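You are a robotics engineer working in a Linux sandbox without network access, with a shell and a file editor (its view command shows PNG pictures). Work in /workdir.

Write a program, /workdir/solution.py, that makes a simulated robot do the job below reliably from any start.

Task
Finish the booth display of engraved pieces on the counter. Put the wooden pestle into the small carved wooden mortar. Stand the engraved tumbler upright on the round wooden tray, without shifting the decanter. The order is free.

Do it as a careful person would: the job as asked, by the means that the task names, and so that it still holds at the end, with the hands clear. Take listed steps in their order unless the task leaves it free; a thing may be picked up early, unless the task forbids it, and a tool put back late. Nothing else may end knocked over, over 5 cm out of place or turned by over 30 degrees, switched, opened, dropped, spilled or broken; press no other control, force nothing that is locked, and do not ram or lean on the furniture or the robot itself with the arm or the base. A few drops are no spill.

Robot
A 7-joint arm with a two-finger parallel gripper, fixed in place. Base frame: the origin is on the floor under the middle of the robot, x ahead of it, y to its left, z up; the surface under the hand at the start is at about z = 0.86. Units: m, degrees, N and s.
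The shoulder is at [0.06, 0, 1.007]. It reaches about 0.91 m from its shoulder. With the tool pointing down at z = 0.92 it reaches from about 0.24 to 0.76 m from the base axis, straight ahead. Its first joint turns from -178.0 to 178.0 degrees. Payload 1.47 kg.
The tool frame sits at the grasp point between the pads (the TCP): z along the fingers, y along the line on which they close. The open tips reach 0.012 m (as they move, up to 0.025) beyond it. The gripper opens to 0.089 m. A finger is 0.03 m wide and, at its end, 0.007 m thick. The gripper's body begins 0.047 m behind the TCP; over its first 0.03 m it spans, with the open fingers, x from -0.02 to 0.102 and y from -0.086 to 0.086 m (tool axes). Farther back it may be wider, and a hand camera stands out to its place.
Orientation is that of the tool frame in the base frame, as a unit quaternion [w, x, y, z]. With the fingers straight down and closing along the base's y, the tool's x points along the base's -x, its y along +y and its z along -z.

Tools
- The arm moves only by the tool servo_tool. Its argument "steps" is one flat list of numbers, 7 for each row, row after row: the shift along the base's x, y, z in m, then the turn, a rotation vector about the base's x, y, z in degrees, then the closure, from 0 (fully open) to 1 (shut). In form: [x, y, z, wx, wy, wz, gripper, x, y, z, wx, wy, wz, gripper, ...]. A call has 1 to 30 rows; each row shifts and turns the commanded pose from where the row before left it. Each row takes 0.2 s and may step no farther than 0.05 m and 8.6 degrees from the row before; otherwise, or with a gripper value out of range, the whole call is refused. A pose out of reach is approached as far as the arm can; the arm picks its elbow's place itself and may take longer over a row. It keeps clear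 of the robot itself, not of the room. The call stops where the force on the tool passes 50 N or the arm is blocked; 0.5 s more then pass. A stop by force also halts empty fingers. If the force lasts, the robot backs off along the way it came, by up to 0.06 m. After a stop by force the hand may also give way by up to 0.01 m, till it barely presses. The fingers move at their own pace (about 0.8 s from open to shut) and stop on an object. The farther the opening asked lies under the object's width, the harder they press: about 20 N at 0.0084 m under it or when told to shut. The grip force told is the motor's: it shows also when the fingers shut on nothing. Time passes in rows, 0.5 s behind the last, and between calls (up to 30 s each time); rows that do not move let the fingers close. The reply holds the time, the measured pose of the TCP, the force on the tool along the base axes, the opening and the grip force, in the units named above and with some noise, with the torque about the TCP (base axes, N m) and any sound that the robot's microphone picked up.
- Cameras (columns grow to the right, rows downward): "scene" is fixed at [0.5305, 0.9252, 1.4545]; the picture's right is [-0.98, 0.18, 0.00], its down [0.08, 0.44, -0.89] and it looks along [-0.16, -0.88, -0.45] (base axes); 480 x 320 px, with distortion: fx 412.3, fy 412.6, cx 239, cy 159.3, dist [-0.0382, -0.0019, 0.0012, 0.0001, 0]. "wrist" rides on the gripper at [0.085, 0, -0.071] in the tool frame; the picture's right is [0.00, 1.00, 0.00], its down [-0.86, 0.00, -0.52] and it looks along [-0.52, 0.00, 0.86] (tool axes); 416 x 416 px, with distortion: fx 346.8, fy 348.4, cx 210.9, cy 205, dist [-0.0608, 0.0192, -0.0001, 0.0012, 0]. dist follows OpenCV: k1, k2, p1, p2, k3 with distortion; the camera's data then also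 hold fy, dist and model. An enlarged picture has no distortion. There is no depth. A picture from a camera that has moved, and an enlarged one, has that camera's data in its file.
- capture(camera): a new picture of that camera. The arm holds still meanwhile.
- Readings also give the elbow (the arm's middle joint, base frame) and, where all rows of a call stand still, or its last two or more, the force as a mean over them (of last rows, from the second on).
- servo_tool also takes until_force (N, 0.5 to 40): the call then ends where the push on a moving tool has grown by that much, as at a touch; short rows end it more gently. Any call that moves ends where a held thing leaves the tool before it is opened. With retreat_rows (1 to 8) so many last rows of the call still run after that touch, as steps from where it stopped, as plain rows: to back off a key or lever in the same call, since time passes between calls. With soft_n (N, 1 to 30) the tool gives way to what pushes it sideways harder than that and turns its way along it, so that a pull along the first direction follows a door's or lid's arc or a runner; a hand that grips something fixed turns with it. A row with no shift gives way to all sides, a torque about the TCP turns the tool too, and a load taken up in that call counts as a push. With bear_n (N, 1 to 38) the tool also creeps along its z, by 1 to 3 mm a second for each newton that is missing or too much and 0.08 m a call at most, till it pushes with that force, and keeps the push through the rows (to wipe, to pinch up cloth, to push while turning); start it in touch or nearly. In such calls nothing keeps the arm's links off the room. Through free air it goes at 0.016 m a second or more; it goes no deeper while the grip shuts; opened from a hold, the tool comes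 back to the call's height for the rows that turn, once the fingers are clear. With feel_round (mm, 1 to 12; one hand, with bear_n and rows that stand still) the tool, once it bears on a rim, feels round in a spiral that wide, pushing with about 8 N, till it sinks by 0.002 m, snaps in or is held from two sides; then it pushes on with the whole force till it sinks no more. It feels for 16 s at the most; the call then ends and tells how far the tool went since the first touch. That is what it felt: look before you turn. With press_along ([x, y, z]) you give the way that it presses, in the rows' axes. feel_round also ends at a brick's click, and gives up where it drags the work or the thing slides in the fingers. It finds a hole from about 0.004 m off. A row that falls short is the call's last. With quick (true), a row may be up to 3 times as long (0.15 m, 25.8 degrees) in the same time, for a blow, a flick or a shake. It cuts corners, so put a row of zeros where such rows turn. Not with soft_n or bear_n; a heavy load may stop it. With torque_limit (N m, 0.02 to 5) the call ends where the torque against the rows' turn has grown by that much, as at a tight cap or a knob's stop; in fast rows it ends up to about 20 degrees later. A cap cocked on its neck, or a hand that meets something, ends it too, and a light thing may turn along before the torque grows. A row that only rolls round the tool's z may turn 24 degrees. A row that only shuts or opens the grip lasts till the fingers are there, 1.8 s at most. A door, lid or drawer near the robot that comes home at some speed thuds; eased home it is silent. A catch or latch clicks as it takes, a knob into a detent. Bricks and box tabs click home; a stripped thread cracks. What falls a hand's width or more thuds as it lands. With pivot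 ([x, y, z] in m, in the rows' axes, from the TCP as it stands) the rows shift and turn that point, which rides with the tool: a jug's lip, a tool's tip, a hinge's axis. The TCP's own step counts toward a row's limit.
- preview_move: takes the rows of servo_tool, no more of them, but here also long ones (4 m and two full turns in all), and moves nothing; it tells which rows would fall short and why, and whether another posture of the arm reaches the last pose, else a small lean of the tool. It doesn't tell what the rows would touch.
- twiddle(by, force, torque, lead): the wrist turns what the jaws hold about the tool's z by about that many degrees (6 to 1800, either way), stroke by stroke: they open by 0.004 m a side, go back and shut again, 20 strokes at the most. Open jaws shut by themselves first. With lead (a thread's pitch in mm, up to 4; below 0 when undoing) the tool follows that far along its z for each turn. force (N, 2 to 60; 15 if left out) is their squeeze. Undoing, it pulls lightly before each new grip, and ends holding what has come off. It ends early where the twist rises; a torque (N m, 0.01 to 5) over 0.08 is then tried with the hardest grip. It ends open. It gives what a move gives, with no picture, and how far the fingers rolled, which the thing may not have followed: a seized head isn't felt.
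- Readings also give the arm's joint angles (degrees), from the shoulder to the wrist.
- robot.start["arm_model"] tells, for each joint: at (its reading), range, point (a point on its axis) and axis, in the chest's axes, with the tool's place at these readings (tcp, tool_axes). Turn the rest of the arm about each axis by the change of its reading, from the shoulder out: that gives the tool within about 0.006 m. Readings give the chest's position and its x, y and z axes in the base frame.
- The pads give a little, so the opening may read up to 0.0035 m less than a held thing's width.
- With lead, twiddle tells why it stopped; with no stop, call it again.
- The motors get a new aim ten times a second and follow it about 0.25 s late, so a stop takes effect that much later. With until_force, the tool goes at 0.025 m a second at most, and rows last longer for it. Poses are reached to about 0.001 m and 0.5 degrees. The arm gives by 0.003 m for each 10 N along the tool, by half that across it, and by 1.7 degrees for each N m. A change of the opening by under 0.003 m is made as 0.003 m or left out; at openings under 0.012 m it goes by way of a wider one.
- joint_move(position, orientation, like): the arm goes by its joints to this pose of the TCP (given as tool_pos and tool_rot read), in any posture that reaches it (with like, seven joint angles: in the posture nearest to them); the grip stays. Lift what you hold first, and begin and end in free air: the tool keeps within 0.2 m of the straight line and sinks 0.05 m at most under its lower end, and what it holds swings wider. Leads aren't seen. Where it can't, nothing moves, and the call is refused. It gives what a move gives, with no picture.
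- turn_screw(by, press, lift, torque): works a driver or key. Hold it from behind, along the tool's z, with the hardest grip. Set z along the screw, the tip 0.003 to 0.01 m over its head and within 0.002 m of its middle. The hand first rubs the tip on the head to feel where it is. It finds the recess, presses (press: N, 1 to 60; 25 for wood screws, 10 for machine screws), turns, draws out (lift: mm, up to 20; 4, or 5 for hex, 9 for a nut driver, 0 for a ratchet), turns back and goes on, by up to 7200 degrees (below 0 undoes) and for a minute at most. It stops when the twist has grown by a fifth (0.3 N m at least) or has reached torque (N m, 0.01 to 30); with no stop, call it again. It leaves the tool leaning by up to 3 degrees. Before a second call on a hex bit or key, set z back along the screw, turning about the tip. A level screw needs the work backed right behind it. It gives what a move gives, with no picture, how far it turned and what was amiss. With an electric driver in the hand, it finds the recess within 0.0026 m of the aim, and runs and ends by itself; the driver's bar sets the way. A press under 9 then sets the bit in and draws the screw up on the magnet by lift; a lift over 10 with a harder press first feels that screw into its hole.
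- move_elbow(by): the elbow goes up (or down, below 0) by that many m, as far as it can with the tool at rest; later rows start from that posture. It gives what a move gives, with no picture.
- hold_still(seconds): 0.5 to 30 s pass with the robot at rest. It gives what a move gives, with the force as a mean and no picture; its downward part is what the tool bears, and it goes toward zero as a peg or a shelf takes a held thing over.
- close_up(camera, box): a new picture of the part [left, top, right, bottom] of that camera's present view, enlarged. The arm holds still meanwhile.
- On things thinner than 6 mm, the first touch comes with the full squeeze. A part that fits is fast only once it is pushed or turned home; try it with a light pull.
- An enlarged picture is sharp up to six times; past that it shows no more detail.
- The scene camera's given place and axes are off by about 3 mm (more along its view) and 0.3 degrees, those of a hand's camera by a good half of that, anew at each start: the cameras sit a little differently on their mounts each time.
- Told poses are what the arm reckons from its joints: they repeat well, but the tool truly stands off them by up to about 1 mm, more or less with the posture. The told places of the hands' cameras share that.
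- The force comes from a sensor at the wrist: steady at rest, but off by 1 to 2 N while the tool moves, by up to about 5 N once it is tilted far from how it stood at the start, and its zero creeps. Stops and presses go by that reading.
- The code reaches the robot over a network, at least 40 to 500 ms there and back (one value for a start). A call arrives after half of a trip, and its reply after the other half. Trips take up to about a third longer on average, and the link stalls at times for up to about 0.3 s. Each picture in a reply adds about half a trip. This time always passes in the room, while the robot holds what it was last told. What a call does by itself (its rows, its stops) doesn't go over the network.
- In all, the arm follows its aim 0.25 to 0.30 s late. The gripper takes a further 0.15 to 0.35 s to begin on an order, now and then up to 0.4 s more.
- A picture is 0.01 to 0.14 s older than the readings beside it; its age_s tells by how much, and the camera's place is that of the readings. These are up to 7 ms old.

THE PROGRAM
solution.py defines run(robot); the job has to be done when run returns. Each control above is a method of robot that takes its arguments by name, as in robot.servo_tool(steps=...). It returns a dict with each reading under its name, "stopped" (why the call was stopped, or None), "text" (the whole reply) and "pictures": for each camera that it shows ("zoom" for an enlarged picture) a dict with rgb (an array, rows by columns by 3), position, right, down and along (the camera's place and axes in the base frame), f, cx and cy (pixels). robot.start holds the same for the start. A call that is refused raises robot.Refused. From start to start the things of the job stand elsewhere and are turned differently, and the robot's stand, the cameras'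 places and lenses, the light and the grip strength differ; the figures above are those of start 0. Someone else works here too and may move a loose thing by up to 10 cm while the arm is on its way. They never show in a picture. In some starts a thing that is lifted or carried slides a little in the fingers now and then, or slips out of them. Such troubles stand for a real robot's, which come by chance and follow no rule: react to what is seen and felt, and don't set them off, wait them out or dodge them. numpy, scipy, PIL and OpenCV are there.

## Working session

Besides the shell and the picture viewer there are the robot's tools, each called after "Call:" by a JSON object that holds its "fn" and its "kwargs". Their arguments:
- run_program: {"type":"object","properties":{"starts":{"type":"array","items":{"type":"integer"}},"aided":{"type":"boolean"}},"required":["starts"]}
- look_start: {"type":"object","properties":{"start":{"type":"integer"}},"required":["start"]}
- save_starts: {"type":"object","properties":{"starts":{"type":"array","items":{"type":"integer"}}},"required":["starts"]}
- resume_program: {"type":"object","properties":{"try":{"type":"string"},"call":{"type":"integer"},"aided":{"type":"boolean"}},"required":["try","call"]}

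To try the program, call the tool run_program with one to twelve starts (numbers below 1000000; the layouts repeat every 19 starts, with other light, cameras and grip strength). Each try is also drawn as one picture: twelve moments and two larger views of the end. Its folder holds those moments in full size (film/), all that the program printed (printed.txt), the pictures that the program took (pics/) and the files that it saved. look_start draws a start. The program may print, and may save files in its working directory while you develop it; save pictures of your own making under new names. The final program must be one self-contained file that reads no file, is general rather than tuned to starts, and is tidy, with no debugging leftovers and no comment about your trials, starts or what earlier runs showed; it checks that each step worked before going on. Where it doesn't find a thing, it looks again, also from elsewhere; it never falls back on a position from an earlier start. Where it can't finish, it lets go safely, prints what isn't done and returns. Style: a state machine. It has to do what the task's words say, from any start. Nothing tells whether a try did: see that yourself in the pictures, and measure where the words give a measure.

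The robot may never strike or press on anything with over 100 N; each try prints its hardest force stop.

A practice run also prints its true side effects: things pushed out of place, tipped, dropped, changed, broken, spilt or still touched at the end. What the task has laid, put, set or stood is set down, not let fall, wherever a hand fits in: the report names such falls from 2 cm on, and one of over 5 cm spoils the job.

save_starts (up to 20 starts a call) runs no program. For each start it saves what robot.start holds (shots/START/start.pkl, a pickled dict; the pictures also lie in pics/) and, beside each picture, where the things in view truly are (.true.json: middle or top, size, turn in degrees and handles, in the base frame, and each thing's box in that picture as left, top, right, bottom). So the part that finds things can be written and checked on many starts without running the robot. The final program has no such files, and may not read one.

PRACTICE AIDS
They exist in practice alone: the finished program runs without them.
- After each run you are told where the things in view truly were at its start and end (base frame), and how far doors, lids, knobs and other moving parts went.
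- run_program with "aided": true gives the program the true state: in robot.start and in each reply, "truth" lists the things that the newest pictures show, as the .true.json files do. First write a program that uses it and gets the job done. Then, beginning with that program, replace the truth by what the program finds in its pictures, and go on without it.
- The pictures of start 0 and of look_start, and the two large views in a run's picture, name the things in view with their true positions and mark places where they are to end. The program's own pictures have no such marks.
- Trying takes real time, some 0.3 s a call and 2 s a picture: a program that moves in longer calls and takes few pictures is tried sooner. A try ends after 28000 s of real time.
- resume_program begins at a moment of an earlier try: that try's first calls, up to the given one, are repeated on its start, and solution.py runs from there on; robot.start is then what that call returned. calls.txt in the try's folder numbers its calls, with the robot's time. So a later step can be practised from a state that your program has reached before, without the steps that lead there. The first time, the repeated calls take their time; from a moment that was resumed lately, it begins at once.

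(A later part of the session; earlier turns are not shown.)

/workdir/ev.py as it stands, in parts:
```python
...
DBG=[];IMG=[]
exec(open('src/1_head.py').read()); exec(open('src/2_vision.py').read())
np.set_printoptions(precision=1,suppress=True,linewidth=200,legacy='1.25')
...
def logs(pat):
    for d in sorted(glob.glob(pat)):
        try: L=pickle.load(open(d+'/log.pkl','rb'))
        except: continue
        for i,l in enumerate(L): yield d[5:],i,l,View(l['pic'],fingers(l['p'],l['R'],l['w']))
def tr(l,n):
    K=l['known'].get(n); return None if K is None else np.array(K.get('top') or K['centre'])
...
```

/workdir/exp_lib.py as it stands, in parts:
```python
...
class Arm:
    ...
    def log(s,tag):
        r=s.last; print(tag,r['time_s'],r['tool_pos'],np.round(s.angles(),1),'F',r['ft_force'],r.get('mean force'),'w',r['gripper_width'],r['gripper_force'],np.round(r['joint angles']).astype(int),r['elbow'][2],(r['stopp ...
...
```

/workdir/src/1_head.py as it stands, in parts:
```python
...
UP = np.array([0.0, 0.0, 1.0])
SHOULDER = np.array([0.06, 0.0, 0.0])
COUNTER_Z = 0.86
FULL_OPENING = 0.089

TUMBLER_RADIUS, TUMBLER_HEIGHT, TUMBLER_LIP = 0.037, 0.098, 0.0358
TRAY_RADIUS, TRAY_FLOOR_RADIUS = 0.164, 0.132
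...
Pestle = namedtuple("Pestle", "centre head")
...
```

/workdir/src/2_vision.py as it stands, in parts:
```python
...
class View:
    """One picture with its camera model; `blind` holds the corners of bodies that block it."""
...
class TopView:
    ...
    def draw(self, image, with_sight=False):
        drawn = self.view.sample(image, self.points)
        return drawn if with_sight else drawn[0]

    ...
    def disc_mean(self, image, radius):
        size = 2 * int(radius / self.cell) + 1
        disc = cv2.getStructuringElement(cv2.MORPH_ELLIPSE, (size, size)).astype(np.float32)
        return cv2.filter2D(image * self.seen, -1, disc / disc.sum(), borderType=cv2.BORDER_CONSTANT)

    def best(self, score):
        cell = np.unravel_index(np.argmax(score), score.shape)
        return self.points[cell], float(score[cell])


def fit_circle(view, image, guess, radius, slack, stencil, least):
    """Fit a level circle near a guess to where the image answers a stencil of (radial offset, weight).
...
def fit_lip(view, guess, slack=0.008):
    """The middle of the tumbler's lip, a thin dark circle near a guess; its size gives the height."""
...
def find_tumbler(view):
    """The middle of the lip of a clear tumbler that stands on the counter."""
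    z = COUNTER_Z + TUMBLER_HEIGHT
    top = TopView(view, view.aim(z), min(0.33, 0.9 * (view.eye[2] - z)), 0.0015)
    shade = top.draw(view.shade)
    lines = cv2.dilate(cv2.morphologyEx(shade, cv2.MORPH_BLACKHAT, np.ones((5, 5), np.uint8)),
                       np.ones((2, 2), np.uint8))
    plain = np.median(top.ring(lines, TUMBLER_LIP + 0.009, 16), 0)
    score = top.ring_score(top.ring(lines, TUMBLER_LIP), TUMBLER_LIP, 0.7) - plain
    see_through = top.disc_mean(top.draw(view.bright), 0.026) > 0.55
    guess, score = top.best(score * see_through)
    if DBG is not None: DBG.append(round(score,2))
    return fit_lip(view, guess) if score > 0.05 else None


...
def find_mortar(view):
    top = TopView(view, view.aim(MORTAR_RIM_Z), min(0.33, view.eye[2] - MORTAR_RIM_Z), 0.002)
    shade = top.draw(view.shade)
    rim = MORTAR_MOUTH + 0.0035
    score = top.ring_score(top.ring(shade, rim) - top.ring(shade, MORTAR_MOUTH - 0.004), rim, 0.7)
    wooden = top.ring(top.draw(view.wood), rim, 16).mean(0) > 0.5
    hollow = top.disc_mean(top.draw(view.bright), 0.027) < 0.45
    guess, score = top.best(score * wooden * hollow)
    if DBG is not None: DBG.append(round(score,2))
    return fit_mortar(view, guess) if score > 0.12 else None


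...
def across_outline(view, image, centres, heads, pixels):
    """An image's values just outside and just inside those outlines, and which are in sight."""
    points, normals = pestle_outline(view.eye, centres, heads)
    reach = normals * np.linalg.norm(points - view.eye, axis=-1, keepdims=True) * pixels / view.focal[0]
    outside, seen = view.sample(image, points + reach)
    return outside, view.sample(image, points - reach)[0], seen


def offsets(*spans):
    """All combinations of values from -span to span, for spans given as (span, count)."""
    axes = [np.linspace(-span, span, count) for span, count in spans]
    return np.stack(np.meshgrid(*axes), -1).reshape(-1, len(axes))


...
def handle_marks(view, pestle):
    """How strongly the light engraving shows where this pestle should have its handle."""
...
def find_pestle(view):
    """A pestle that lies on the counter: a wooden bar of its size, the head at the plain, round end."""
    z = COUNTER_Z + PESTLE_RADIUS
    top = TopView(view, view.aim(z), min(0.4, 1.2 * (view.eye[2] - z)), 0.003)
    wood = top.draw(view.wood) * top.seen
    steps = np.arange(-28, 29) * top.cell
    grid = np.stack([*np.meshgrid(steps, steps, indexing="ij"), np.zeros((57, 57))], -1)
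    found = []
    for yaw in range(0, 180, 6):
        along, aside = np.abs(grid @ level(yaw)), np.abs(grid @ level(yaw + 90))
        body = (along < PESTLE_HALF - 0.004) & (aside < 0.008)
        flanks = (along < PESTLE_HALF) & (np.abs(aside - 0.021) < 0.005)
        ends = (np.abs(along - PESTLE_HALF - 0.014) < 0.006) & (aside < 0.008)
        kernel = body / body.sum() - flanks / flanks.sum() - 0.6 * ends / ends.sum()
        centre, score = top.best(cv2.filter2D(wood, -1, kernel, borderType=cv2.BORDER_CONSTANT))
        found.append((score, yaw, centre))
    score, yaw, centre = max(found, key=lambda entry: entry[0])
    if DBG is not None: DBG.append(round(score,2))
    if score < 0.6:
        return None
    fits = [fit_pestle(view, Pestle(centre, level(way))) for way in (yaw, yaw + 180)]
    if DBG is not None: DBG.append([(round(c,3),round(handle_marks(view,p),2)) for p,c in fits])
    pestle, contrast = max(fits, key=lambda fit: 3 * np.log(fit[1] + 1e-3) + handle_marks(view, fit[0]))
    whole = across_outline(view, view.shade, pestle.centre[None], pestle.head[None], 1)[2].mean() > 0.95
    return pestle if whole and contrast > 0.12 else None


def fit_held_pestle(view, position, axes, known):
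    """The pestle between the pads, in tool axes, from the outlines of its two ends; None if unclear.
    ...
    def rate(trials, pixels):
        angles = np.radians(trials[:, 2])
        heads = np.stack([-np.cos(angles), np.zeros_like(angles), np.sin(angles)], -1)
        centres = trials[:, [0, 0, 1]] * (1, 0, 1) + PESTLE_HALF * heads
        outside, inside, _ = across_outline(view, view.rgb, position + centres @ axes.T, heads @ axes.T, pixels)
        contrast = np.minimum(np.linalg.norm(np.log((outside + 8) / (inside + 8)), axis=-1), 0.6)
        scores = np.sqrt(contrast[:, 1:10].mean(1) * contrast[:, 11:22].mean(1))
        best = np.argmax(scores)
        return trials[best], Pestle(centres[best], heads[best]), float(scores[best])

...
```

View /workdir/v/a.png

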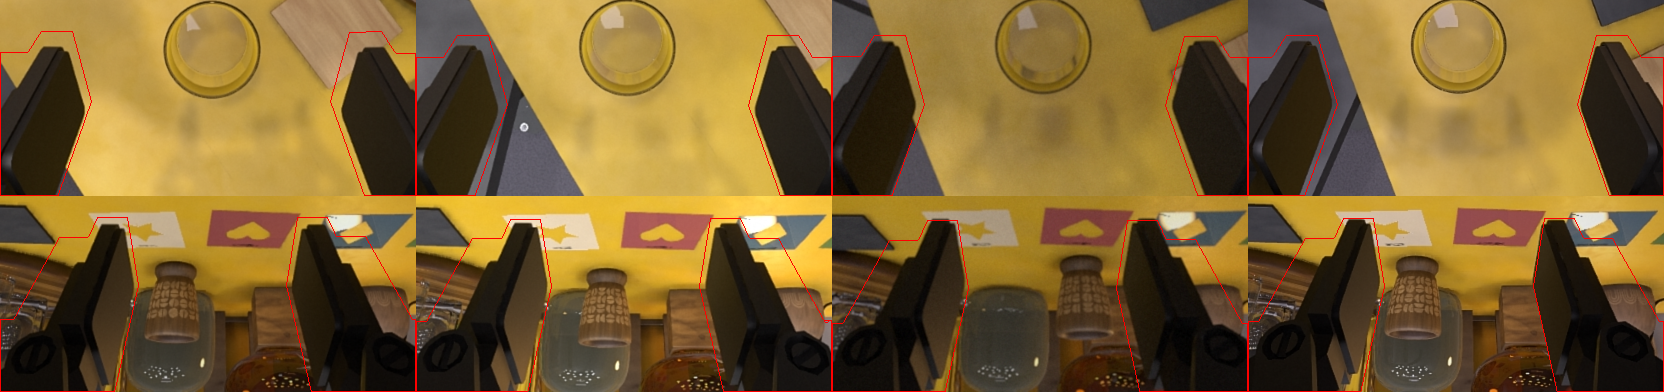

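```bash
cd /workdir; python3 - <<'E'
s=open('src/2_vision.py').read()
s=s.replace("""    see_through = top.disc_mean(top.draw(view.bright), 0.026) > 0.55
    guess, score = top.best(score * see_through)
""","""    see_through = top.disc_mean(top.draw(view.bright), 0.026) > 0.55
    in_reach = np.linalg.norm((top.points - SHOULDER)[..., :2], axis=-1) < PICKING_REACH
    guess, score = top.best(score * see_through * in_reach)
""")
s=s.replace("if score > 0.05 else None","if score > 0.07 else None").replace("if score > 0.12 else None","if score > 0.36 else None")
s=s.replace("""    if score < 0.6:
        return None
    fits""","""    if score < 0.7:
        return None
    fits""")
s=s.replace("""    whole = across_outline(view, view.shade, pestle.centre[None], pestle.head[None], 1)[2].mean() > 0.95
    return pestle if whole and contrast > 0.12 else None
""","""    outside, inside, seen = across_outline(view, view.rgb, pestle.centre[None], pestle.head[None], 1.5)
    outlined = np.quantile(colour_contrast(outside, inside) * seen, 0.15)
    if DBG is not None: DBG.insert(0,round(float(outlined),2))
    return pestle if outlined > 0.15 else None
""")
s=s.replace("pestle, contrast = max(fits, key=lambda fit: 3 * np.log(fit[1] + 1e-3) + handle_marks(view, fit[0]))","pestle = max(fits, key=lambda fit: 3 * np.log(fit[1] + 1e-3) + handle_marks(view, fit[0]))[0]")
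s=s.replace("np.minimum(np.linalg.norm(np.log((outside + 8) / (inside + 8)), axis=-1), 0.6)","np.minimum(colour_contrast(outside, inside), 0.6)")
s=s.replace("def offsets(","""def colour_contrast(a, b):
    return np.linalg.norm(np.log((a + 8) / (b + 8)), axis=-1)


def offsets(""")
open('src/2_vision.py','w').write(s)
s=open('src/1_head.py').read()
s=s.replace("FULL_OPENING = 0.089\n","FULL_OPENING = 0.089\nPICKING_REACH = 0.8\n")
open('src/1_head.py','w').write(s)
E
cat > cal.py <<'E'
from ev import *
import ev
cur=None
for d,i,l,V in logs('runs/00[67]*'):
    tag=l['tag']; V=View(l['pic']); DBG.clear()
    if tag not in('tum_at','tum_held','tum_set','pes_held','mortar_held','mortar_over'): continue
    if d!=cur: print('\n',d[4:],end=' '); cur=d
    if tag.startswith('tum'):
        T=tr(l,'engraved tumbler')+0.049*UP; r=fit_lip(V,T)
        if r is None: print('-',end='|'); continue
        e=(r-T)*1000; y=l['R'][:,1]; print('%.0f %.0f %.0f'%(e@np.cross(UP,y),e@y,e[2]),end='|')
    else:
        b=np.radians(15 if d[:3]=='006' else 25); c=l['R'].T@(tr(l,'wooden pestle')-l['p']); c[1]=0; k=Pestle(c,np.array([-np.cos(b),0,np.sin(b)]))
        r=fit_held_pestle(V,l['p'],l['R'],k)
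        if r is None: print('\n   -',DBG,end='|'); continue
        e=(r.centre+r.head*.061-k.centre-k.head*.061)*1000
        print(' P %.0f %.0f a%.0f'%(e[0],e[2],np.degrees(np.arcsin(r.head[2])-b)),'%.2f/%.2f'%DBG[0][:2],end='|')
print()
E
python3 cal.py;  python3 ev.py pes 'runs/00[67]*'; python3 ev.py tum
```

```text
 start16 -1 -0 -4|-1 1 -1|-1 0 -2|-2 2 8|-1 1 -3|-1 2 -2| P 2 0 a0 0.45/0.42| P 2 -1 a-0 0.52/0.49| P 2 0 a1 0.42/0.45| P 1 0 a1 0.55/0.55| P -0 -1 a-0 0.52/0.51| P 1 -3 a-0 0.59/0.59|
 start7 2 -1 -6|2 -1 -5|1 -1 -6|1 -0 -5|1 -2 -6|1 -1 1| P 1 2 a0 0.34/0.37| P 2 1 a1 0.51/0.49| P 2 6 a2 0.29/0.37| P 2 2 a1 0.43/0.45| P 2 2 a1 0.57/0.57| P 2 -2 a-2 0.58/0.59|
 start1 -1 1 0|-1 1 1|-1 0 1|-1 2 1|-1 2 0|-0 2 1| P -1 -1 a-2 0.47/0.40| P -0 -2 a-1 0.57/0.57| P -1 0 a-1 0.41/0.43| P 1 -1 a0 0.56/0.55| P -2 0 a0 0.34/0.32| P -1 -2 a-0 0.40/0.41|
 start11 2 -1 1|2 1 4|2 0 2|1 1 9|1 2 8|2 1 7| P 2 1 a-1 0.42/0.44| P 2 -0 a-1 0.53/0.55| P 3 1 a0 0.59/0.59| P -0 3 a0 0.57/0.58| P 0 -3 a-1 0.50/0.48| P 2 -1 a-0 0.57/0.57|
 start13 1 -0 -3|-1 1 1|0 -0 0|-1 1 -1|-0 1 -2|-1 1 -3| P 1 2 a-1 0.40/0.41| P 0 -1 a-2 0.47/0.47| P 2 -1 a0 0.51/0.51| P -2 1 a-0 0.44/0.46| P 1 31 a23 0.28/0.39| P -0 -2 a-1 0.41/0.47|
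 start2 1 1 -4|1 1 -3|1 1 -3|1 0 -4|1 0 -4|1 1 3| P 0 -0 a-1 0.37/0.42| P 1 -1 a0 0.50/0.50| P 2 2 a2 0.60/0.57| P 3 1 a2 0.60/0.60| P -0 0 a1 0.36/0.41| P 1 1 a2 0.42/0.44|
 start4 3 -2 -3|3 -2 -3|3 -1 -3|2 -2 -3|2 -3 -4|2 -3 -3| P 3 1 a0 0.45/0.40| P 3 2 a0 0.52/0.51| P 2 4 a1 0.26/0.27| P 4 4 a2 0.28/0.31| P 0 -3 a-1 0.31/0.34| P 3 4 a1 0.26/0.33|
 start6 0 -1 0|0 -0 3|-0 -0 2|-1 -0 2|-0 -0 0|0 -1 1| P 1 -1 a-1 0.46/0.46| P -2 -1 a-2 0.57/0.57| P 0 0 a-0 0.47/0.47| P -2 0 a-1 0.53/0.51| P 1 -3 a-1 0.28/0.33| P -2 -1 a-1 0.38/0.44|
 start8 2 -0 0|2 -0 4|2 -1 2|-4 2 6|-|-| P 2 0 a-1 0.39/0.41| P 0 -1 a-2 0.50/0.50| P 2 0 a-1 0.60/0.58| P 0 -0 a-1 0.47/0.50| P 2 -1 a-1 0.39/0.41| P 0 -0 a-1 0.44/0.40|
 start9 1 -1 -3|2 -0 -2|1 -1 -2|2 -1 -3|2 -1 -4|2 -2 -3| P 1 1 a-1 0.44/0.40| P 1 1 a-0 0.52/0.53| P 1 1 a-1 0.54/0.56| P 2 1 a-0 0.59/0.59| P 2 1 a0 0.34/0.38| P 3 1 a0 0.45/0.31|
BAD 006_start16 4 far [ 987.  -286.6   91. ] [0.16, 0.75, [(0.158, 0.18), (0.158, 0.06)]]
BAD 007_start0 6 far [786.8 -46.5 -10. ] [0.16, 0.74, [(0.144, 0.03), (0.139, 0.02)]]
BAD 007_start12 5 far [ 436.7  184.9 -167. ] [0.26, 0.7, [(0.133, 0.13), (0.135, 0.65)]]
BAD 007_start6 4 far [ 180.   455.6 -139.8] [0.26, 0.76, [(0.182, 0.16), (0.185, 0.59)]]
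BAD 007_start9 4 far [590.1 286.9 -11. ] [0.18, 0.78, [(0.208, 0.65), (0.201, 0.02)]]
survey found 17 miss 0 err mean/max [1.9 0. ] [5.2 1. ] minscore 0.44 maxneg 0.69 []
far found 0 miss 0 maxneg 0.68 []
tray found 0 miss 0 maxneg 0.7 []
tum_hi found 3 miss 0 err mean/max [2.3 0.2] [3.  0.2] minscore 0.23 maxneg 0.69 []
mortar found 0 miss 0 maxneg 0.69 []
pes_far found 10 miss 0 err mean/max [ 2.  -0.1] [4.7 0.2] minscore 0.5 maxneg None []
pes_hi found 10 miss 0 err mean/max [ 2.  -0.1] [4.8 0.2] minscore 0.34 maxneg None []
pes_lo found 10 miss 0 err mean/max [2.9 0. ] [5.9 0.2] minscore 0.17 maxneg None []
40.701181173324585
BAD 006_start16 0 survey [ -7.6  -2.5 -14.5] [0.24]
BAD 007_start10 6 far [ 447.1 -228.2  -14.3] [0.12]
BAD 007_start12 6 far [ 486.  -191.1  -26.5] [0.09]
BAD 007_start2 7 tray [475.7  56.3 -34.8] [0.08]
BAD 007_start4 7 tray [269.  254.4   8.9] [0.08]
BAD 007_start6 7 tray [349.  282.9  25.3] [0.08]
BAD 007_start9 5 far [405.6 252.9  -5. ] [0.09]
BAD 007_start9 7 tray [391.1 245.1  24.3] [0.1]
survey found 18 miss 0 err mean/max [2.4 1.5] [6.8 4.1] minscore 0.15 maxneg 0.03 []
far found 0 miss 0 maxneg 0.08 []
tray found 0 miss 0 maxneg 0.09 []
tum_hi found 10 miss 0 err mean/max [1.8 0. ] [4.7 3.8] minscore 0.3 maxneg None []
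tum_lo found 13 miss 0 err mean/max [ 1.9 -0.1] [6.3 4.1] minscore 0.14 maxneg None []
mortar found 0 miss 0 maxneg 0.04 []
pes_far found 0 miss 0 maxneg 0.02 []
44.01063656806946
```

```bash
cd /workdir; cat > cal.py <<'E'
from ev import *
import ev
cur=None
def held(view,lip,img,R=0.0345,d=0.001,least=0.15):
    st=((-d,1.0),(d,-1.0))
    fits=[fit_circle(view,img,lip-dz*UP,R,0.006,st,least) for dz in (0,.01,.02,.03,.04)]
    f=max(fits,key=lambda c:c.support)
    return view.eye+(f.centre-view.eye)*R/f.radius,f.support
for name in('shade','yellow'):
  for d,i,l,V in logs('runs/00[67]*'):
    tag=l['tag']; V=View(l['pic']); DBG.clear()
    if tag not in('tum_held','tum_set'): continue
    if d!=cur: print('\n',d[4:],end=' '); cur=d
    T=tr(l,'engraved tumbler')+0.049*UP; r,s=held(V,l['p']+0.024*UP,getattr(V,name))
    e=(r-T)*1000; y=l['R'][:,1]; print('%.0f %.0f %.0f (%.2f)'%(e@np.cross(UP,y),e@y,e[2],s),end='|')
print()
E
python3 cal.py
```

```text
 start16 -1 1 -2 (0.98)|-0 0 -2 (0.97)|-1 2 -2 (0.93)|-1 1 -3 (1.00)|-0 1 -3 (1.00)|
 start7 2 -1 -5 (1.00)|1 -0 -6 (1.00)|1 -0 -5 (1.00)|1 -2 -5 (1.00)|2 -1 -5 (1.00)|
 start1 -1 1 2 (1.00)|-1 1 2 (1.00)|-1 2 1 (1.00)|-1 2 1 (1.00)|-0 2 2 (1.00)|
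 start11 3 0 2 (0.96)|2 0 2 (0.98)|2 2 2 (1.00)|3 2 2 (1.00)|3 1 2 (0.98)|
 start13 -0 0 0 (1.00)|1 -0 -1 (0.97)|-0 1 -1 (1.00)|0 1 -1 (1.00)|-0 1 -2 (1.00)|
 start2 1 1 -3 (1.00)|1 1 -3 (1.00)|2 0 -4 (1.00)|1 0 -3 (1.00)|2 0 -3 (1.00)|
 start4 4 -2 -3 (1.00)|3 -1 -3 (1.00)|2 -2 -3 (1.00)|2 -3 -3 (1.00)|2 -3 -2 (1.00)|
 start6 1 -0 2 (1.00)|0 -0 2 (1.00)|-1 -1 2 (1.00)|-0 -0 1 (1.00)|1 -1 1 (1.00)|
 start8 3 -0 1 (0.98)|2 -1 2 (0.74)|23 -0 31 (0.37)|157 -123 51 (0.00)|420 -412 12 (0.00)|
 start9 2 -0 -2 (1.00)|2 -1 -3 (1.00)|2 -1 -2 (1.00)|2 -1 -3 (1.00)|2 -2 -3 (1.00)|
 start16 -1 1 -2 (0.98)|-1 0 -3 (0.92)|-2 2 -2 (0.95)|-1 1 -3 (1.00)|-1 1 -3 (1.00)|
 start7 1 -1 -5 (1.00)|1 -1 -5 (1.00)|1 -0 -5 (1.00)|0 -2 -5 (1.00)|1 -1 -5 (1.00)|
 start1 -1 1 1 (0.98)|-1 1 1 (1.00)|-1 2 1 (1.00)|-1 2 1 (1.00)|-1 2 1 (1.00)|
 start11 2 0 2 (0.98)|2 0 2 (0.98)|2 2 2 (1.00)|2 2 2 (1.00)|2 1 2 (1.00)|
 start13 -0 0 -1 (0.97)|0 -0 -1 (0.97)|-1 1 -1 (1.00)|-1 1 -1 (1.00)|-2 1 -2 (1.00)|
 start2 1 1 -3 (1.00)|1 1 -3 (1.00)|0 0 -3 (1.00)|0 0 -3 (0.93)|1 1 -3 (0.96)|
 start4 3 -2 -3 (1.00)|3 -2 -3 (1.00)|1 -2 -2 (1.00)|1 -3 -3 (1.00)|2 -3 -2 (1.00)|
 start6 0 -0 2 (1.00)|0 -0 2 (1.00)|-2 -1 2 (1.00)|-1 -0 1 (1.00)|-0 -1 1 (1.00)|
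 start8 2 -0 1 (0.96)|2 -1 1 (0.88)|27 1 41 (0.00)|157 -123 51 (0.00)|420 -412 12 (0.00)|
 start9 2 -1 -2 (1.00)|1 -1 -3 (1.00)|1 -1 -2 (1.00)|1 -1 -3 (1.00)|1 -2 -3 (1.00)|
```

```bash
cd /workdir && ls && ls src runs | head -80 && cat src/1_head.py
```

```text
an.py
cal.py
col.py
ev.py
exp1.py
exp2.py
exp_lib.py
k.tmp
kin.py
mont.py
pics
prof.py
runs
sheet.py
shots
solution.py
src
start0
v
vis0.py
runs:
002_start3
003_start3
004_start3
005_start3
006_start16
006_start7
007_start0
007_start1
007_start10
007_start11
007_start12
007_start13
007_start2
007_start4
007_start5
007_start6
007_start8
007_start9

src:
1_head.py
2_vision.py
"""Finish the booth display: the tumbler onto the tray, the pestle into the mortar.

Everything is found with the wrist camera, by fitting the things' shapes to its pictures.
A state machine orders the steps; each state checks its result and names the next one.
Units: m, degrees, N. The tool's attitude is a yaw (the way the camera stands out) and a
tilt (0 with the fingers down, 90 with the fingers level and the camera on top).
"""
from collections import Counter, namedtuple

import cv2
import numpy as np
from scipy.spatial.transform import Rotation

UP = np.array([0.0, 0.0, 1.0])
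SHOULDER = np.array([0.06, 0.0, 0.0])
COUNTER_Z = 0.86
FULL_OPENING = 0.089
PICKING_REACH = 0.8

TUMBLER_RADIUS, TUMBLER_HEIGHT, TUMBLER_LIP = 0.037, 0.098, 0.0358
TRAY_RADIUS, TRAY_FLOOR_RADIUS = 0.164, 0.132
TRAY_FLOOR_Z, TRAY_RIM_Z = COUNTER_Z + 0.012, COUNTER_Z + 0.022
MORTAR_RADIUS, MORTAR_MOUTH = 0.039, 0.0315
MORTAR_FLOOR_Z, MORTAR_RIM_Z = COUNTER_Z + 0.031, COUNTER_Z + 0.104
PESTLE_RADIUS, PESTLE_HALF = 0.012, 0.061
# The pestle's radius along its shaft, from the handle to the head.
PESTLE_SHAFT = np.array([(-0.050, 0.0117), (-0.040, 0.0116), (-0.030, 0.0109), (-0.020, 0.0102),
                         (-0.010, 0.0099), (0.000, 0.0097), (0.010, 0.0101), (0.020, 0.0107),
                         (0.030, 0.0113), (0.038, 0.0118), (0.046, 0.0120)])
# Its two ends as rounded discs: place along the axis, radius of the flat, radius of the rounding.
PESTLE_ENDS = ((-0.0562, 0.0066, 0.0048), (0.0515, 0.0025, 0.0095))

Pestle = namedtuple("Pestle", "centre head")
Circle = namedtuple("Circle", "centre radius support")


# ---------------------------------------------------------------- geometry

def wrap(angle):
    return (angle + 180.0) % 360.0 - 180.0


def level(angle):
    """The level unit vector (or vectors) at a bearing."""
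    angle = np.radians(angle)
    return np.stack([np.cos(angle), np.sin(angle), np.zeros_like(angle)], -1)


def bearing(vector):
    return float(np.degrees(np.arctan2(vector[1], vector[0])))


def azimuth(point):
    return bearing(point - SHOULDER)


def gap(a, b):
    """The level distance between two points."""
    return float(np.hypot(a[0] - b[0], a[1] - b[1]))


def at_height(point, z):
    return np.array([point[0], point[1], z])


def around_shoulder(distance, angle, z):
    return at_height(SHOULDER + distance * level(angle), z)


def normed(vectors):
    return vectors / np.maximum(np.linalg.norm(vectors, axis=-1, keepdims=True), 1e-9)


def gap_to_segment(points, a, b):
    along, offset = (b - a)[:2], (points - a)[..., :2]
    share = np.clip(offset @ along / max(along @ along, 1e-9), 0, 1)
    return np.linalg.norm(offset - share[..., None] * along, axis=-1)


def attitude(yaw, tilt):
    """The tool's axes, as columns."""
    cos, sin = np.cos(np.radians(tilt)), np.sin(np.radians(tilt))
    x, z = cos * level(yaw) + sin * UP, sin * level(yaw) - cos * UP
    return np.column_stack([x, np.cross(z, x), z])
```

```bash
cd /workdir && cat src/2_vision.py
```

```text
# ---------------------------------------------------------------- pictures

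class View:
    """One picture with its camera model; `blind` holds the corners of bodies that block it."""

    def __init__(self, picture, blind=()):
        self.rgb = cv2.GaussianBlur(np.asarray(picture["rgb"], np.float32), (0, 0), 0.6)
        self.eye = np.asarray(picture["position"], float)
        self.axes = np.array([picture["right"], picture["down"], picture["along"]], float)
        self.focal = np.array([picture["f"], picture.get("fy", picture["f"])], float)
        self.middle = np.array([picture["cx"], picture["cy"]], float)
        self.dist = np.asarray(picture.get("dist", np.zeros(5)), float)
        self.clear = np.ones(self.rgb.shape[:2], np.uint8)
        for corners in blind:
            hull = cv2.convexHull(np.round(self.project(corners)).astype(np.int32))
            cv2.fillConvexPoly(self.clear, hull, 0)
        red, green, blue = np.moveaxis(self.rgb, -1, 0)
        # Brightness and yellowness are told relative to the counter's own.
        counter = (green - blue > 0.33 * red) & (green > 0.68 * red) & (red > 0.6 * np.percentile(red, 95))
        if counter.mean() < 0.02:
            counter = red >= np.percentile(red, 95)
        self.bright = (red + green + 10) / np.median((red + green + 10)[counter])
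        self.shade = np.log(self.bright)
        self.yellow = (green - blue) / max(float(np.median((green - blue)[counter])), 30.0)
        self.wood = ((self.yellow < 0.5) & (self.bright < 0.85) & (green > 0.55 * red)
                     & (green < 0.9 * red) & (blue < 0.94 * green)).astype(np.float32)

    def project(self, points):
        local = (points - self.eye) @ self.axes.T
        depth = np.maximum(local[..., 2], 1e-3)
        x, y = (np.clip(local[..., i] / depth, -1.5, 1.5) for i in (0, 1))
        k1, k2, p1, p2, k3 = self.dist
        r2 = x * x + y * y
        gain = 1 + r2 * (k1 + r2 * (k2 + r2 * k3))
        u = x * gain + 2 * p1 * x * y + p2 * (r2 + 2 * x * x)
        v = y * gain + 2 * p2 * x * y + p1 * (r2 + 2 * y * y)
        return np.stack([u, v], -1) * self.focal + self.middle

    def sample(self, image, points):
        """An image's values at a 2-D array of points in space, and which of these are in sight."""
        pixels = self.project(points).astype(np.float32)
        values = cv2.remap(image, pixels, None, cv2.INTER_LINEAR, borderMode=cv2.BORDER_REPLICATE)
        return values, cv2.remap(self.clear, pixels, None, cv2.INTER_NEAREST) > 0

    def aim(self, z):
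        """Where the middle of the picture lies at a height."""
        return self.eye + self.axes[2] * (z - self.eye[2]) / min(self.axes[2, 2], -0.3)


class TopView:
    """A picture redrawn as a square map of a level plane; rows run along x, columns along y."""

    def __init__(self, view, middle, half, cell):
        steps = np.arange(-half, half + cell / 2, cell)
        x, y = np.meshgrid(steps, steps, indexing="ij")
        self.view, self.cell = view, cell
        self.points = middle + np.stack([x, y, np.zeros_like(x)], -1)
        self.seen = self.draw(view.shade, with_sight=True)[1].astype(np.float32)

    def draw(self, image, with_sight=False):
        drawn = self.view.sample(image, self.points)
        return drawn if with_sight else drawn[0]

    def ring(self, image, radius, count=32):
        """For each cell, the map's values on a circle round it."""
        shifts = level(np.arange(count) * 360.0 / count) * radius / self.cell
        return np.stack([cv2.warpAffine(image, np.array([[1, 0, -dy], [0, 1, -dx]]), image.shape[::-1])
                         for dx, dy, _ in shifts])

    def ring_score(self, contrast, radius, share):
        """For each cell, the contrast that this share of the circle round it shows at least."""
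        contrast = np.where(self.ring(self.seen, radius, len(contrast)) > 0.99, contrast, 0)
        rank = int((1 - share) * len(contrast))
        return np.partition(contrast, rank, axis=0)[rank]

    def disc_mean(self, image, radius):
        size = 2 * int(radius / self.cell) + 1
        disc = cv2.getStructuringElement(cv2.MORPH_ELLIPSE, (size, size)).astype(np.float32)
        return cv2.filter2D(image * self.seen, -1, disc / disc.sum(), borderType=cv2.BORDER_CONSTANT)

    def best(self, score):
        cell = np.unravel_index(np.argmax(score), score.shape)
        return self.points[cell], float(score[cell])


def fit_circle(view, image, guess, radius, slack, stencil, least):
    """Fit a level circle near a guess to where the image answers a stencil of (radial offset, weight).

    Its support is the share of the part in sight that answers by `least` or more.
    """
    rays, step = level(np.arange(0, 360, 4.0)), slack / 24
    radii = radius + np.arange(-48, 49) * step
    answer, seen = 0, True
    for offset, weight in stencil:
        values, sight = view.sample(image, guess + rays[:, None] * (radii + offset)[:, None])
        answer, seen = answer + weight * values, seen & sight
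    answer = np.where(seen, answer, 0)
    shifts = np.arange(-24, 25, 2)
    trials = np.stack(np.meshgrid(shifts, shifts, np.arange(-12, 13, 2)), -1).reshape(-1, 3)
    terms, rows = rays + UP, np.arange(len(rays))
    columns = np.clip(np.round(48 + trials @ terms.T).astype(int), 0, 96)
    fit = trials[np.argmax(np.sqrt(np.maximum(answer, 0))[rows, columns].sum(1))].astype(float)
    for _ in range(2):
        window = np.clip(np.round(48 + terms @ fit).astype(int)[:, None] + np.arange(-3, 4), 0, 96)
        peaks = window[rows, np.argmax(answer[rows[:, None], window], 1)]
        good = answer[rows, peaks] > least
        if good.sum() < 20:
            return Circle(guess, radius, 0.0)
        fit = np.linalg.lstsq(terms[good], peaks[good] - 48.0, rcond=None)[0]
    centre = guess + at_height(fit, 0) * step
    found = guess + rays[good] * radii[peaks[good], None]
    return Circle(centre, float(np.linalg.norm(found - centre, axis=1).mean()),
                  good.sum() / max(seen[rows, peaks].sum(), 40))


def fit_lip(view, guess, slack=0.008):
    """The middle of the tumbler's lip, a thin dark circle near a guess; its size gives the height."""
    stencil = ((-0.0022, 0.5), (0.0, -1.0), (0.0022, 0.5))
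    lip = fit_circle(view, view.shade, guess, TUMBLER_LIP, slack, stencil, 0.06)
    if lip.support < 0.65:
        return None
    return view.eye + (lip.centre - view.eye) * TUMBLER_LIP / lip.radius


def find_tumbler(view):
    """The middle of the lip of a clear tumbler that stands on the counter."""
    z = COUNTER_Z + TUMBLER_HEIGHT
    top = TopView(view, view.aim(z), min(0.33, 0.9 * (view.eye[2] - z)), 0.0015)
    shade = top.draw(view.shade)
    lines = cv2.dilate(cv2.morphologyEx(shade, cv2.MORPH_BLACKHAT, np.ones((5, 5), np.uint8)),
                       np.ones((2, 2), np.uint8))
    plain = np.median(top.ring(lines, TUMBLER_LIP + 0.009, 16), 0)
    score = top.ring_score(top.ring(lines, TUMBLER_LIP), TUMBLER_LIP, 0.7) - plain
    see_through = top.disc_mean(top.draw(view.bright), 0.026) > 0.55
    in_reach = np.linalg.norm((top.points - SHOULDER)[..., :2], axis=-1) < PICKING_REACH
    guess, score = top.best(score * see_through * in_reach)
    if DBG is not None: DBG.append(round(score,2))
    return fit_lip(view, guess) if score > 0.07 else None


def fit_mortar(view, guess):
    """The middle of the mortar's mouth near a guess: a dark disc in a lighter rim."""
    mouth = fit_circle(view, view.shade, guess, MORTAR_MOUTH, 0.008, ((-0.0025, -1.0), (0.0025, 1.0)), 0.1)
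    if DBG is not None: DBG.append((round(mouth.support,2),round(mouth.radius*1000,1)))
    return mouth.centre if mouth.support > 0.65 and abs(mouth.radius - MORTAR_MOUTH) < 0.003 else None


def find_mortar(view):
    top = TopView(view, view.aim(MORTAR_RIM_Z), min(0.33, view.eye[2] - MORTAR_RIM_Z), 0.002)
    shade = top.draw(view.shade)
    rim = MORTAR_MOUTH + 0.0035
    score = top.ring_score(top.ring(shade, rim) - top.ring(shade, MORTAR_MOUTH - 0.004), rim, 0.7)
    wooden = top.ring(top.draw(view.wood), rim, 16).mean(0) > 0.5
    hollow = top.disc_mean(top.draw(view.bright), 0.027) < 0.45
    guess, score = top.best(score * wooden * hollow)
    if DBG is not None: DBG.append(round(score,2))
    return fit_mortar(view, guess) if score > 0.36 else None


def mortar_is_filled(view, mouth):
    """Whether light wood shows in the mortar's dark mouth."""
    rays = level(np.arange(0, 360, 5.0))[:, None]
    rim = np.median(view.sample(view.bright, mouth + rays * (MORTAR_MOUTH + 0.0035))[0])
    radii = (MORTAR_MOUTH - 0.004) * np.sqrt(np.linspace(0.02, 1, 20))
    inside = view.sample(view.bright, mouth + rays * radii[:, None])[0]
    if DBG is not None: DBG.append(round((inside > 0.75 * rim).mean(),2))
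    return (inside > 0.75 * rim).mean() > 0.07


def find_tray(view):
    """The middle of the tray's floor: a wide wooden disc with the counter round it."""
    z = (COUNTER_Z + TRAY_RIM_Z) / 2
    top = TopView(view, view.aim(z), 0.48, 0.004)
    yellow = top.draw(view.yellow)
    contrast = top.ring(yellow, TRAY_RADIUS + 0.012) - top.ring(yellow, TRAY_RADIUS - 0.008)
    wooden = top.disc_mean(top.draw(view.wood), TRAY_RADIUS) > 0.55
    guess, score = top.best(top.ring_score(contrast, TRAY_RADIUS + 0.012, 0.5) * wooden)
    if DBG is not None: DBG.append(round(score,2))
    if score < 0.2:
        return None
    edge = fit_circle(view, view.yellow, guess, TRAY_RADIUS, 0.02, ((-0.004, -1.0), (0.004, 1.0)), 0.12)
    if DBG is not None: DBG.append((round(edge.support,2),round(edge.radius*1000,1)))
    if edge.support < 0.5 or abs(edge.radius - TRAY_RADIUS) > 0.008:
        return None
    return at_height(edge.centre, TRAY_FLOOR_Z)


def find_free_spot(view, tray):
    """The place on the tray, near its middle, with room for the tumbler and the hand behind it.

    Bare wood has edges only along its grain; edges across the grain belong to what stands on it.
    """
    top = TopView(view, tray, TRAY_FLOOR_RADIUS, 0.0015)
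    from_middle = np.linalg.norm(top.points - tray, axis=-1)
    floor = from_middle < TRAY_FLOOR_RADIUS - 0.006
    slopes = np.stack(np.gradient(cv2.GaussianBlur(top.draw(view.shade), (0, 0), 1.0)), -1)
    ways = level(np.arange(0, 180, 2.0))[:, :2]
    grain = ways[np.argmin(np.abs(slopes[floor] @ ways.T).mean(0))]
    across = cv2.GaussianBlur(np.abs(slopes @ grain), (0, 0), 2.0)
    limit = max(0.025, 3.5 * np.median(across[floor]))
    taken = top.points[floor & ((across > limit) | (top.seen == 0))][::3]
    if DBG is not None: DBG.append((round(limit,3),len(taken))); IMG.append(np.dstack([across/limit*128*floor,(across>limit)*255*floor,top.draw(view.bright)*255]))
    if len(taken) < 20:
        return None
    outward, best, spot = level(azimuth(tray)), 0.0, None
    for point in top.points[::3, ::3][from_middle[::3, ::3] < 0.07]:
        room = gap_to_segment(taken, point, point - 0.2 * outward).min() - TUMBLER_RADIUS
        merit = min(room, 0.055) - 0.3 * gap(point, tray)
        if room > 0.03 and merit > best:
            best, spot = merit, point
    return spot


def pestle_outline(eye, centres, heads):
    """Points on the outline of pestles seen from `eye`, with outward normals.

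    For each pestle: 11 points round the handle's end, 11 round the head, then both flanks.
    """
    centres, heads = centres[:, None], heads[:, None]
    side = normed(np.cross(heads, centres - eye))
    turn = np.radians(np.linspace(10, 170, 11))[:, None]
    points, normals = [], []
    for place, flat, rounding in PESTLE_ENDS:
        end = centres + place * heads
        onward = np.sign(place) * normed(np.cross(end - eye, side))
        normal = np.cos(turn) * side + np.sin(turn) * onward
        radial = normed(normal - (normal * heads).sum(-1, keepdims=True) * heads)
        points.append(end + flat * radial + rounding * normal)
        normals.append(normal)
    for normal in (side, -side):
        points.append(centres + PESTLE_SHAFT[:, :1] * heads + PESTLE_SHAFT[:, 1:] * normal)
        normals.append(np.repeat(normal, len(PESTLE_SHAFT), 1))
    return np.concatenate(points, 1), np.concatenate(normals, 1)


def across_outline(view, image, centres, heads, pixels):
    """An image's values just outside and just inside those outlines, and which are in sight."""
    points, normals = pestle_outline(view.eye, centres, heads)
    reach = normals * np.linalg.norm(points - view.eye, axis=-1, keepdims=True) * pixels / view.focal[0]
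    outside, seen = view.sample(image, points + reach)
    return outside, view.sample(image, points - reach)[0], seen


def colour_contrast(a, b):
    return np.linalg.norm(np.log((a + 8) / (b + 8)), axis=-1)


def offsets(*spans):
    """All combinations of values from -span to span, for spans given as (span, count)."""
    axes = [np.linspace(-span, span, count) for span, count in spans]
    return np.stack(np.meshgrid(*axes), -1).reshape(-1, len(axes))


def fit_pestle(view, guess):
    """Fit the outline of a lying pestle near a guess; gives the pestle and the outline's contrast."""
    centre, yaw = guess.centre, bearing(guess.head)
    for span, turn, pixels in ((0.008, 8.0, 3.0), (0.003, 3.0, 2.0), (0.001, 1.0, 1.2)):
        trials = offsets((span, 9), (span, 9), (turn, 9))
        centres, yaws = centre + trials * (1, 1, 0), yaw + trials[:, 2]
        outside, inside, seen = across_outline(view, view.yellow, centres, level(yaws), pixels)
        scores = (np.abs(outside - inside) * seen).mean(1)
        best = np.argmax(scores)
        centre, yaw = centres[best], yaws[best]
    return Pestle(centre, level(yaw)), float(scores[best])


def handle_marks(view, pestle):
    """How strongly the light engraving shows where this pestle should have its handle."""
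    along, aside = np.arange(-0.053, -0.028, 0.0005), np.linspace(-0.009, 0.009, 19)
    points = (pestle.centre + along[None, :, None] * pestle.head
              + aside[:, None, None] * np.cross(UP, pestle.head)
              + np.sqrt(PESTLE_RADIUS ** 2 - aside ** 2)[:, None, None] * UP)
    shade = cv2.blur(view.sample(view.shade, points)[0], (3, 3))
    return float((shade[:, 12:-12] - np.maximum(shade[:, :-24], shade[:, 24:])).max())


def find_pestle(view):
    """A pestle that lies on the counter: a wooden bar of its size, the head at the plain, round end."""
    z = COUNTER_Z + PESTLE_RADIUS
    top = TopView(view, view.aim(z), min(0.4, 1.2 * (view.eye[2] - z)), 0.003)
    wood = top.draw(view.wood) * top.seen
    steps = np.arange(-28, 29) * top.cell
    grid = np.stack([*np.meshgrid(steps, steps, indexing="ij"), np.zeros((57, 57))], -1)
    found = []
    for yaw in range(0, 180, 6):
        along, aside = np.abs(grid @ level(yaw)), np.abs(grid @ level(yaw + 90))
        body = (along < PESTLE_HALF - 0.004) & (aside < 0.008)
        flanks = (along < PESTLE_HALF) & (np.abs(aside - 0.021) < 0.005)
        ends = (np.abs(along - PESTLE_HALF - 0.014) < 0.006) & (aside < 0.008)
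        kernel = body / body.sum() - flanks / flanks.sum() - 0.6 * ends / ends.sum()
        centre, score = top.best(cv2.filter2D(wood, -1, kernel, borderType=cv2.BORDER_CONSTANT))
        found.append((score, yaw, centre))
    score, yaw, centre = max(found, key=lambda entry: entry[0])
    if DBG is not None: DBG.append(round(score,2))
    if score < 0.7:
        return None
    fits = [fit_pestle(view, Pestle(centre, level(way))) for way in (yaw, yaw + 180)]
    if DBG is not None: DBG.append([(round(c,3),round(handle_marks(view,p),2)) for p,c in fits])
    pestle = max(fits, key=lambda fit: 3 * np.log(fit[1] + 1e-3) + handle_marks(view, fit[0]))[0]
    outside, inside, seen = across_outline(view, view.rgb, pestle.centre[None], pestle.head[None], 1.5)
    outlined = np.quantile(colour_contrast(outside, inside) * seen, 0.15)
    if DBG is not None: DBG.insert(0,round(float(outlined),2))
    return pestle if outlined > 0.15 else None


def fit_held_pestle(view, position, axes, known):
    """The pestle between the pads, in tool axes, from the outlines of its two ends; None if unclear.

    `known` is how it lay there last. It can only have slid or turned in the plane of the pads.
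    """
    def rate(trials, pixels):
        angles = np.radians(trials[:, 2])
        heads = np.stack([-np.cos(angles), np.zeros_like(angles), np.sin(angles)], -1)
        centres = trials[:, [0, 0, 1]] * (1, 0, 1) + PESTLE_HALF * heads
        outside, inside, _ = across_outline(view, view.rgb, position + centres @ axes.T, heads @ axes.T, pixels)
        contrast = np.minimum(colour_contrast(outside, inside), 0.6)
        scores = np.sqrt(contrast[:, 1:10].mean(1) * contrast[:, 11:22].mean(1))
        best = np.argmax(scores)
        return trials[best], Pestle(centres[best], heads[best]), float(scores[best])

    def refine(pose):
        pose = rate(pose + offsets((0.002, 7), (0.002, 7), (2.0, 7)), 3.0)[0]
        return rate(pose + offsets((0.0008, 5), (0.0008, 5), (0.8, 5)), 2.0)[1:]

    end = known.centre - PESTLE_HALF * known.head
    last = np.array([end[0], end[2], np.degrees(np.arctan2(known.head[2], -known.head[0]))])
    pestle, score = refine(last)
    wide = last + (-0.008, 0.002, 15.0) + offsets((0.018, 19), (0.012, 13), (30.0, 41))
    other, other_score = refine(rate(wide, 5.0)[0])
    if DBG is not None: DBG.append((round(score,2),round(other_score,2),(other.centre*1000).round()[[0,2]].tolist()))
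    if other_score > 1.3 * score:
        pestle, score = other, other_score
    return pestle if score > 0.2 else None
```

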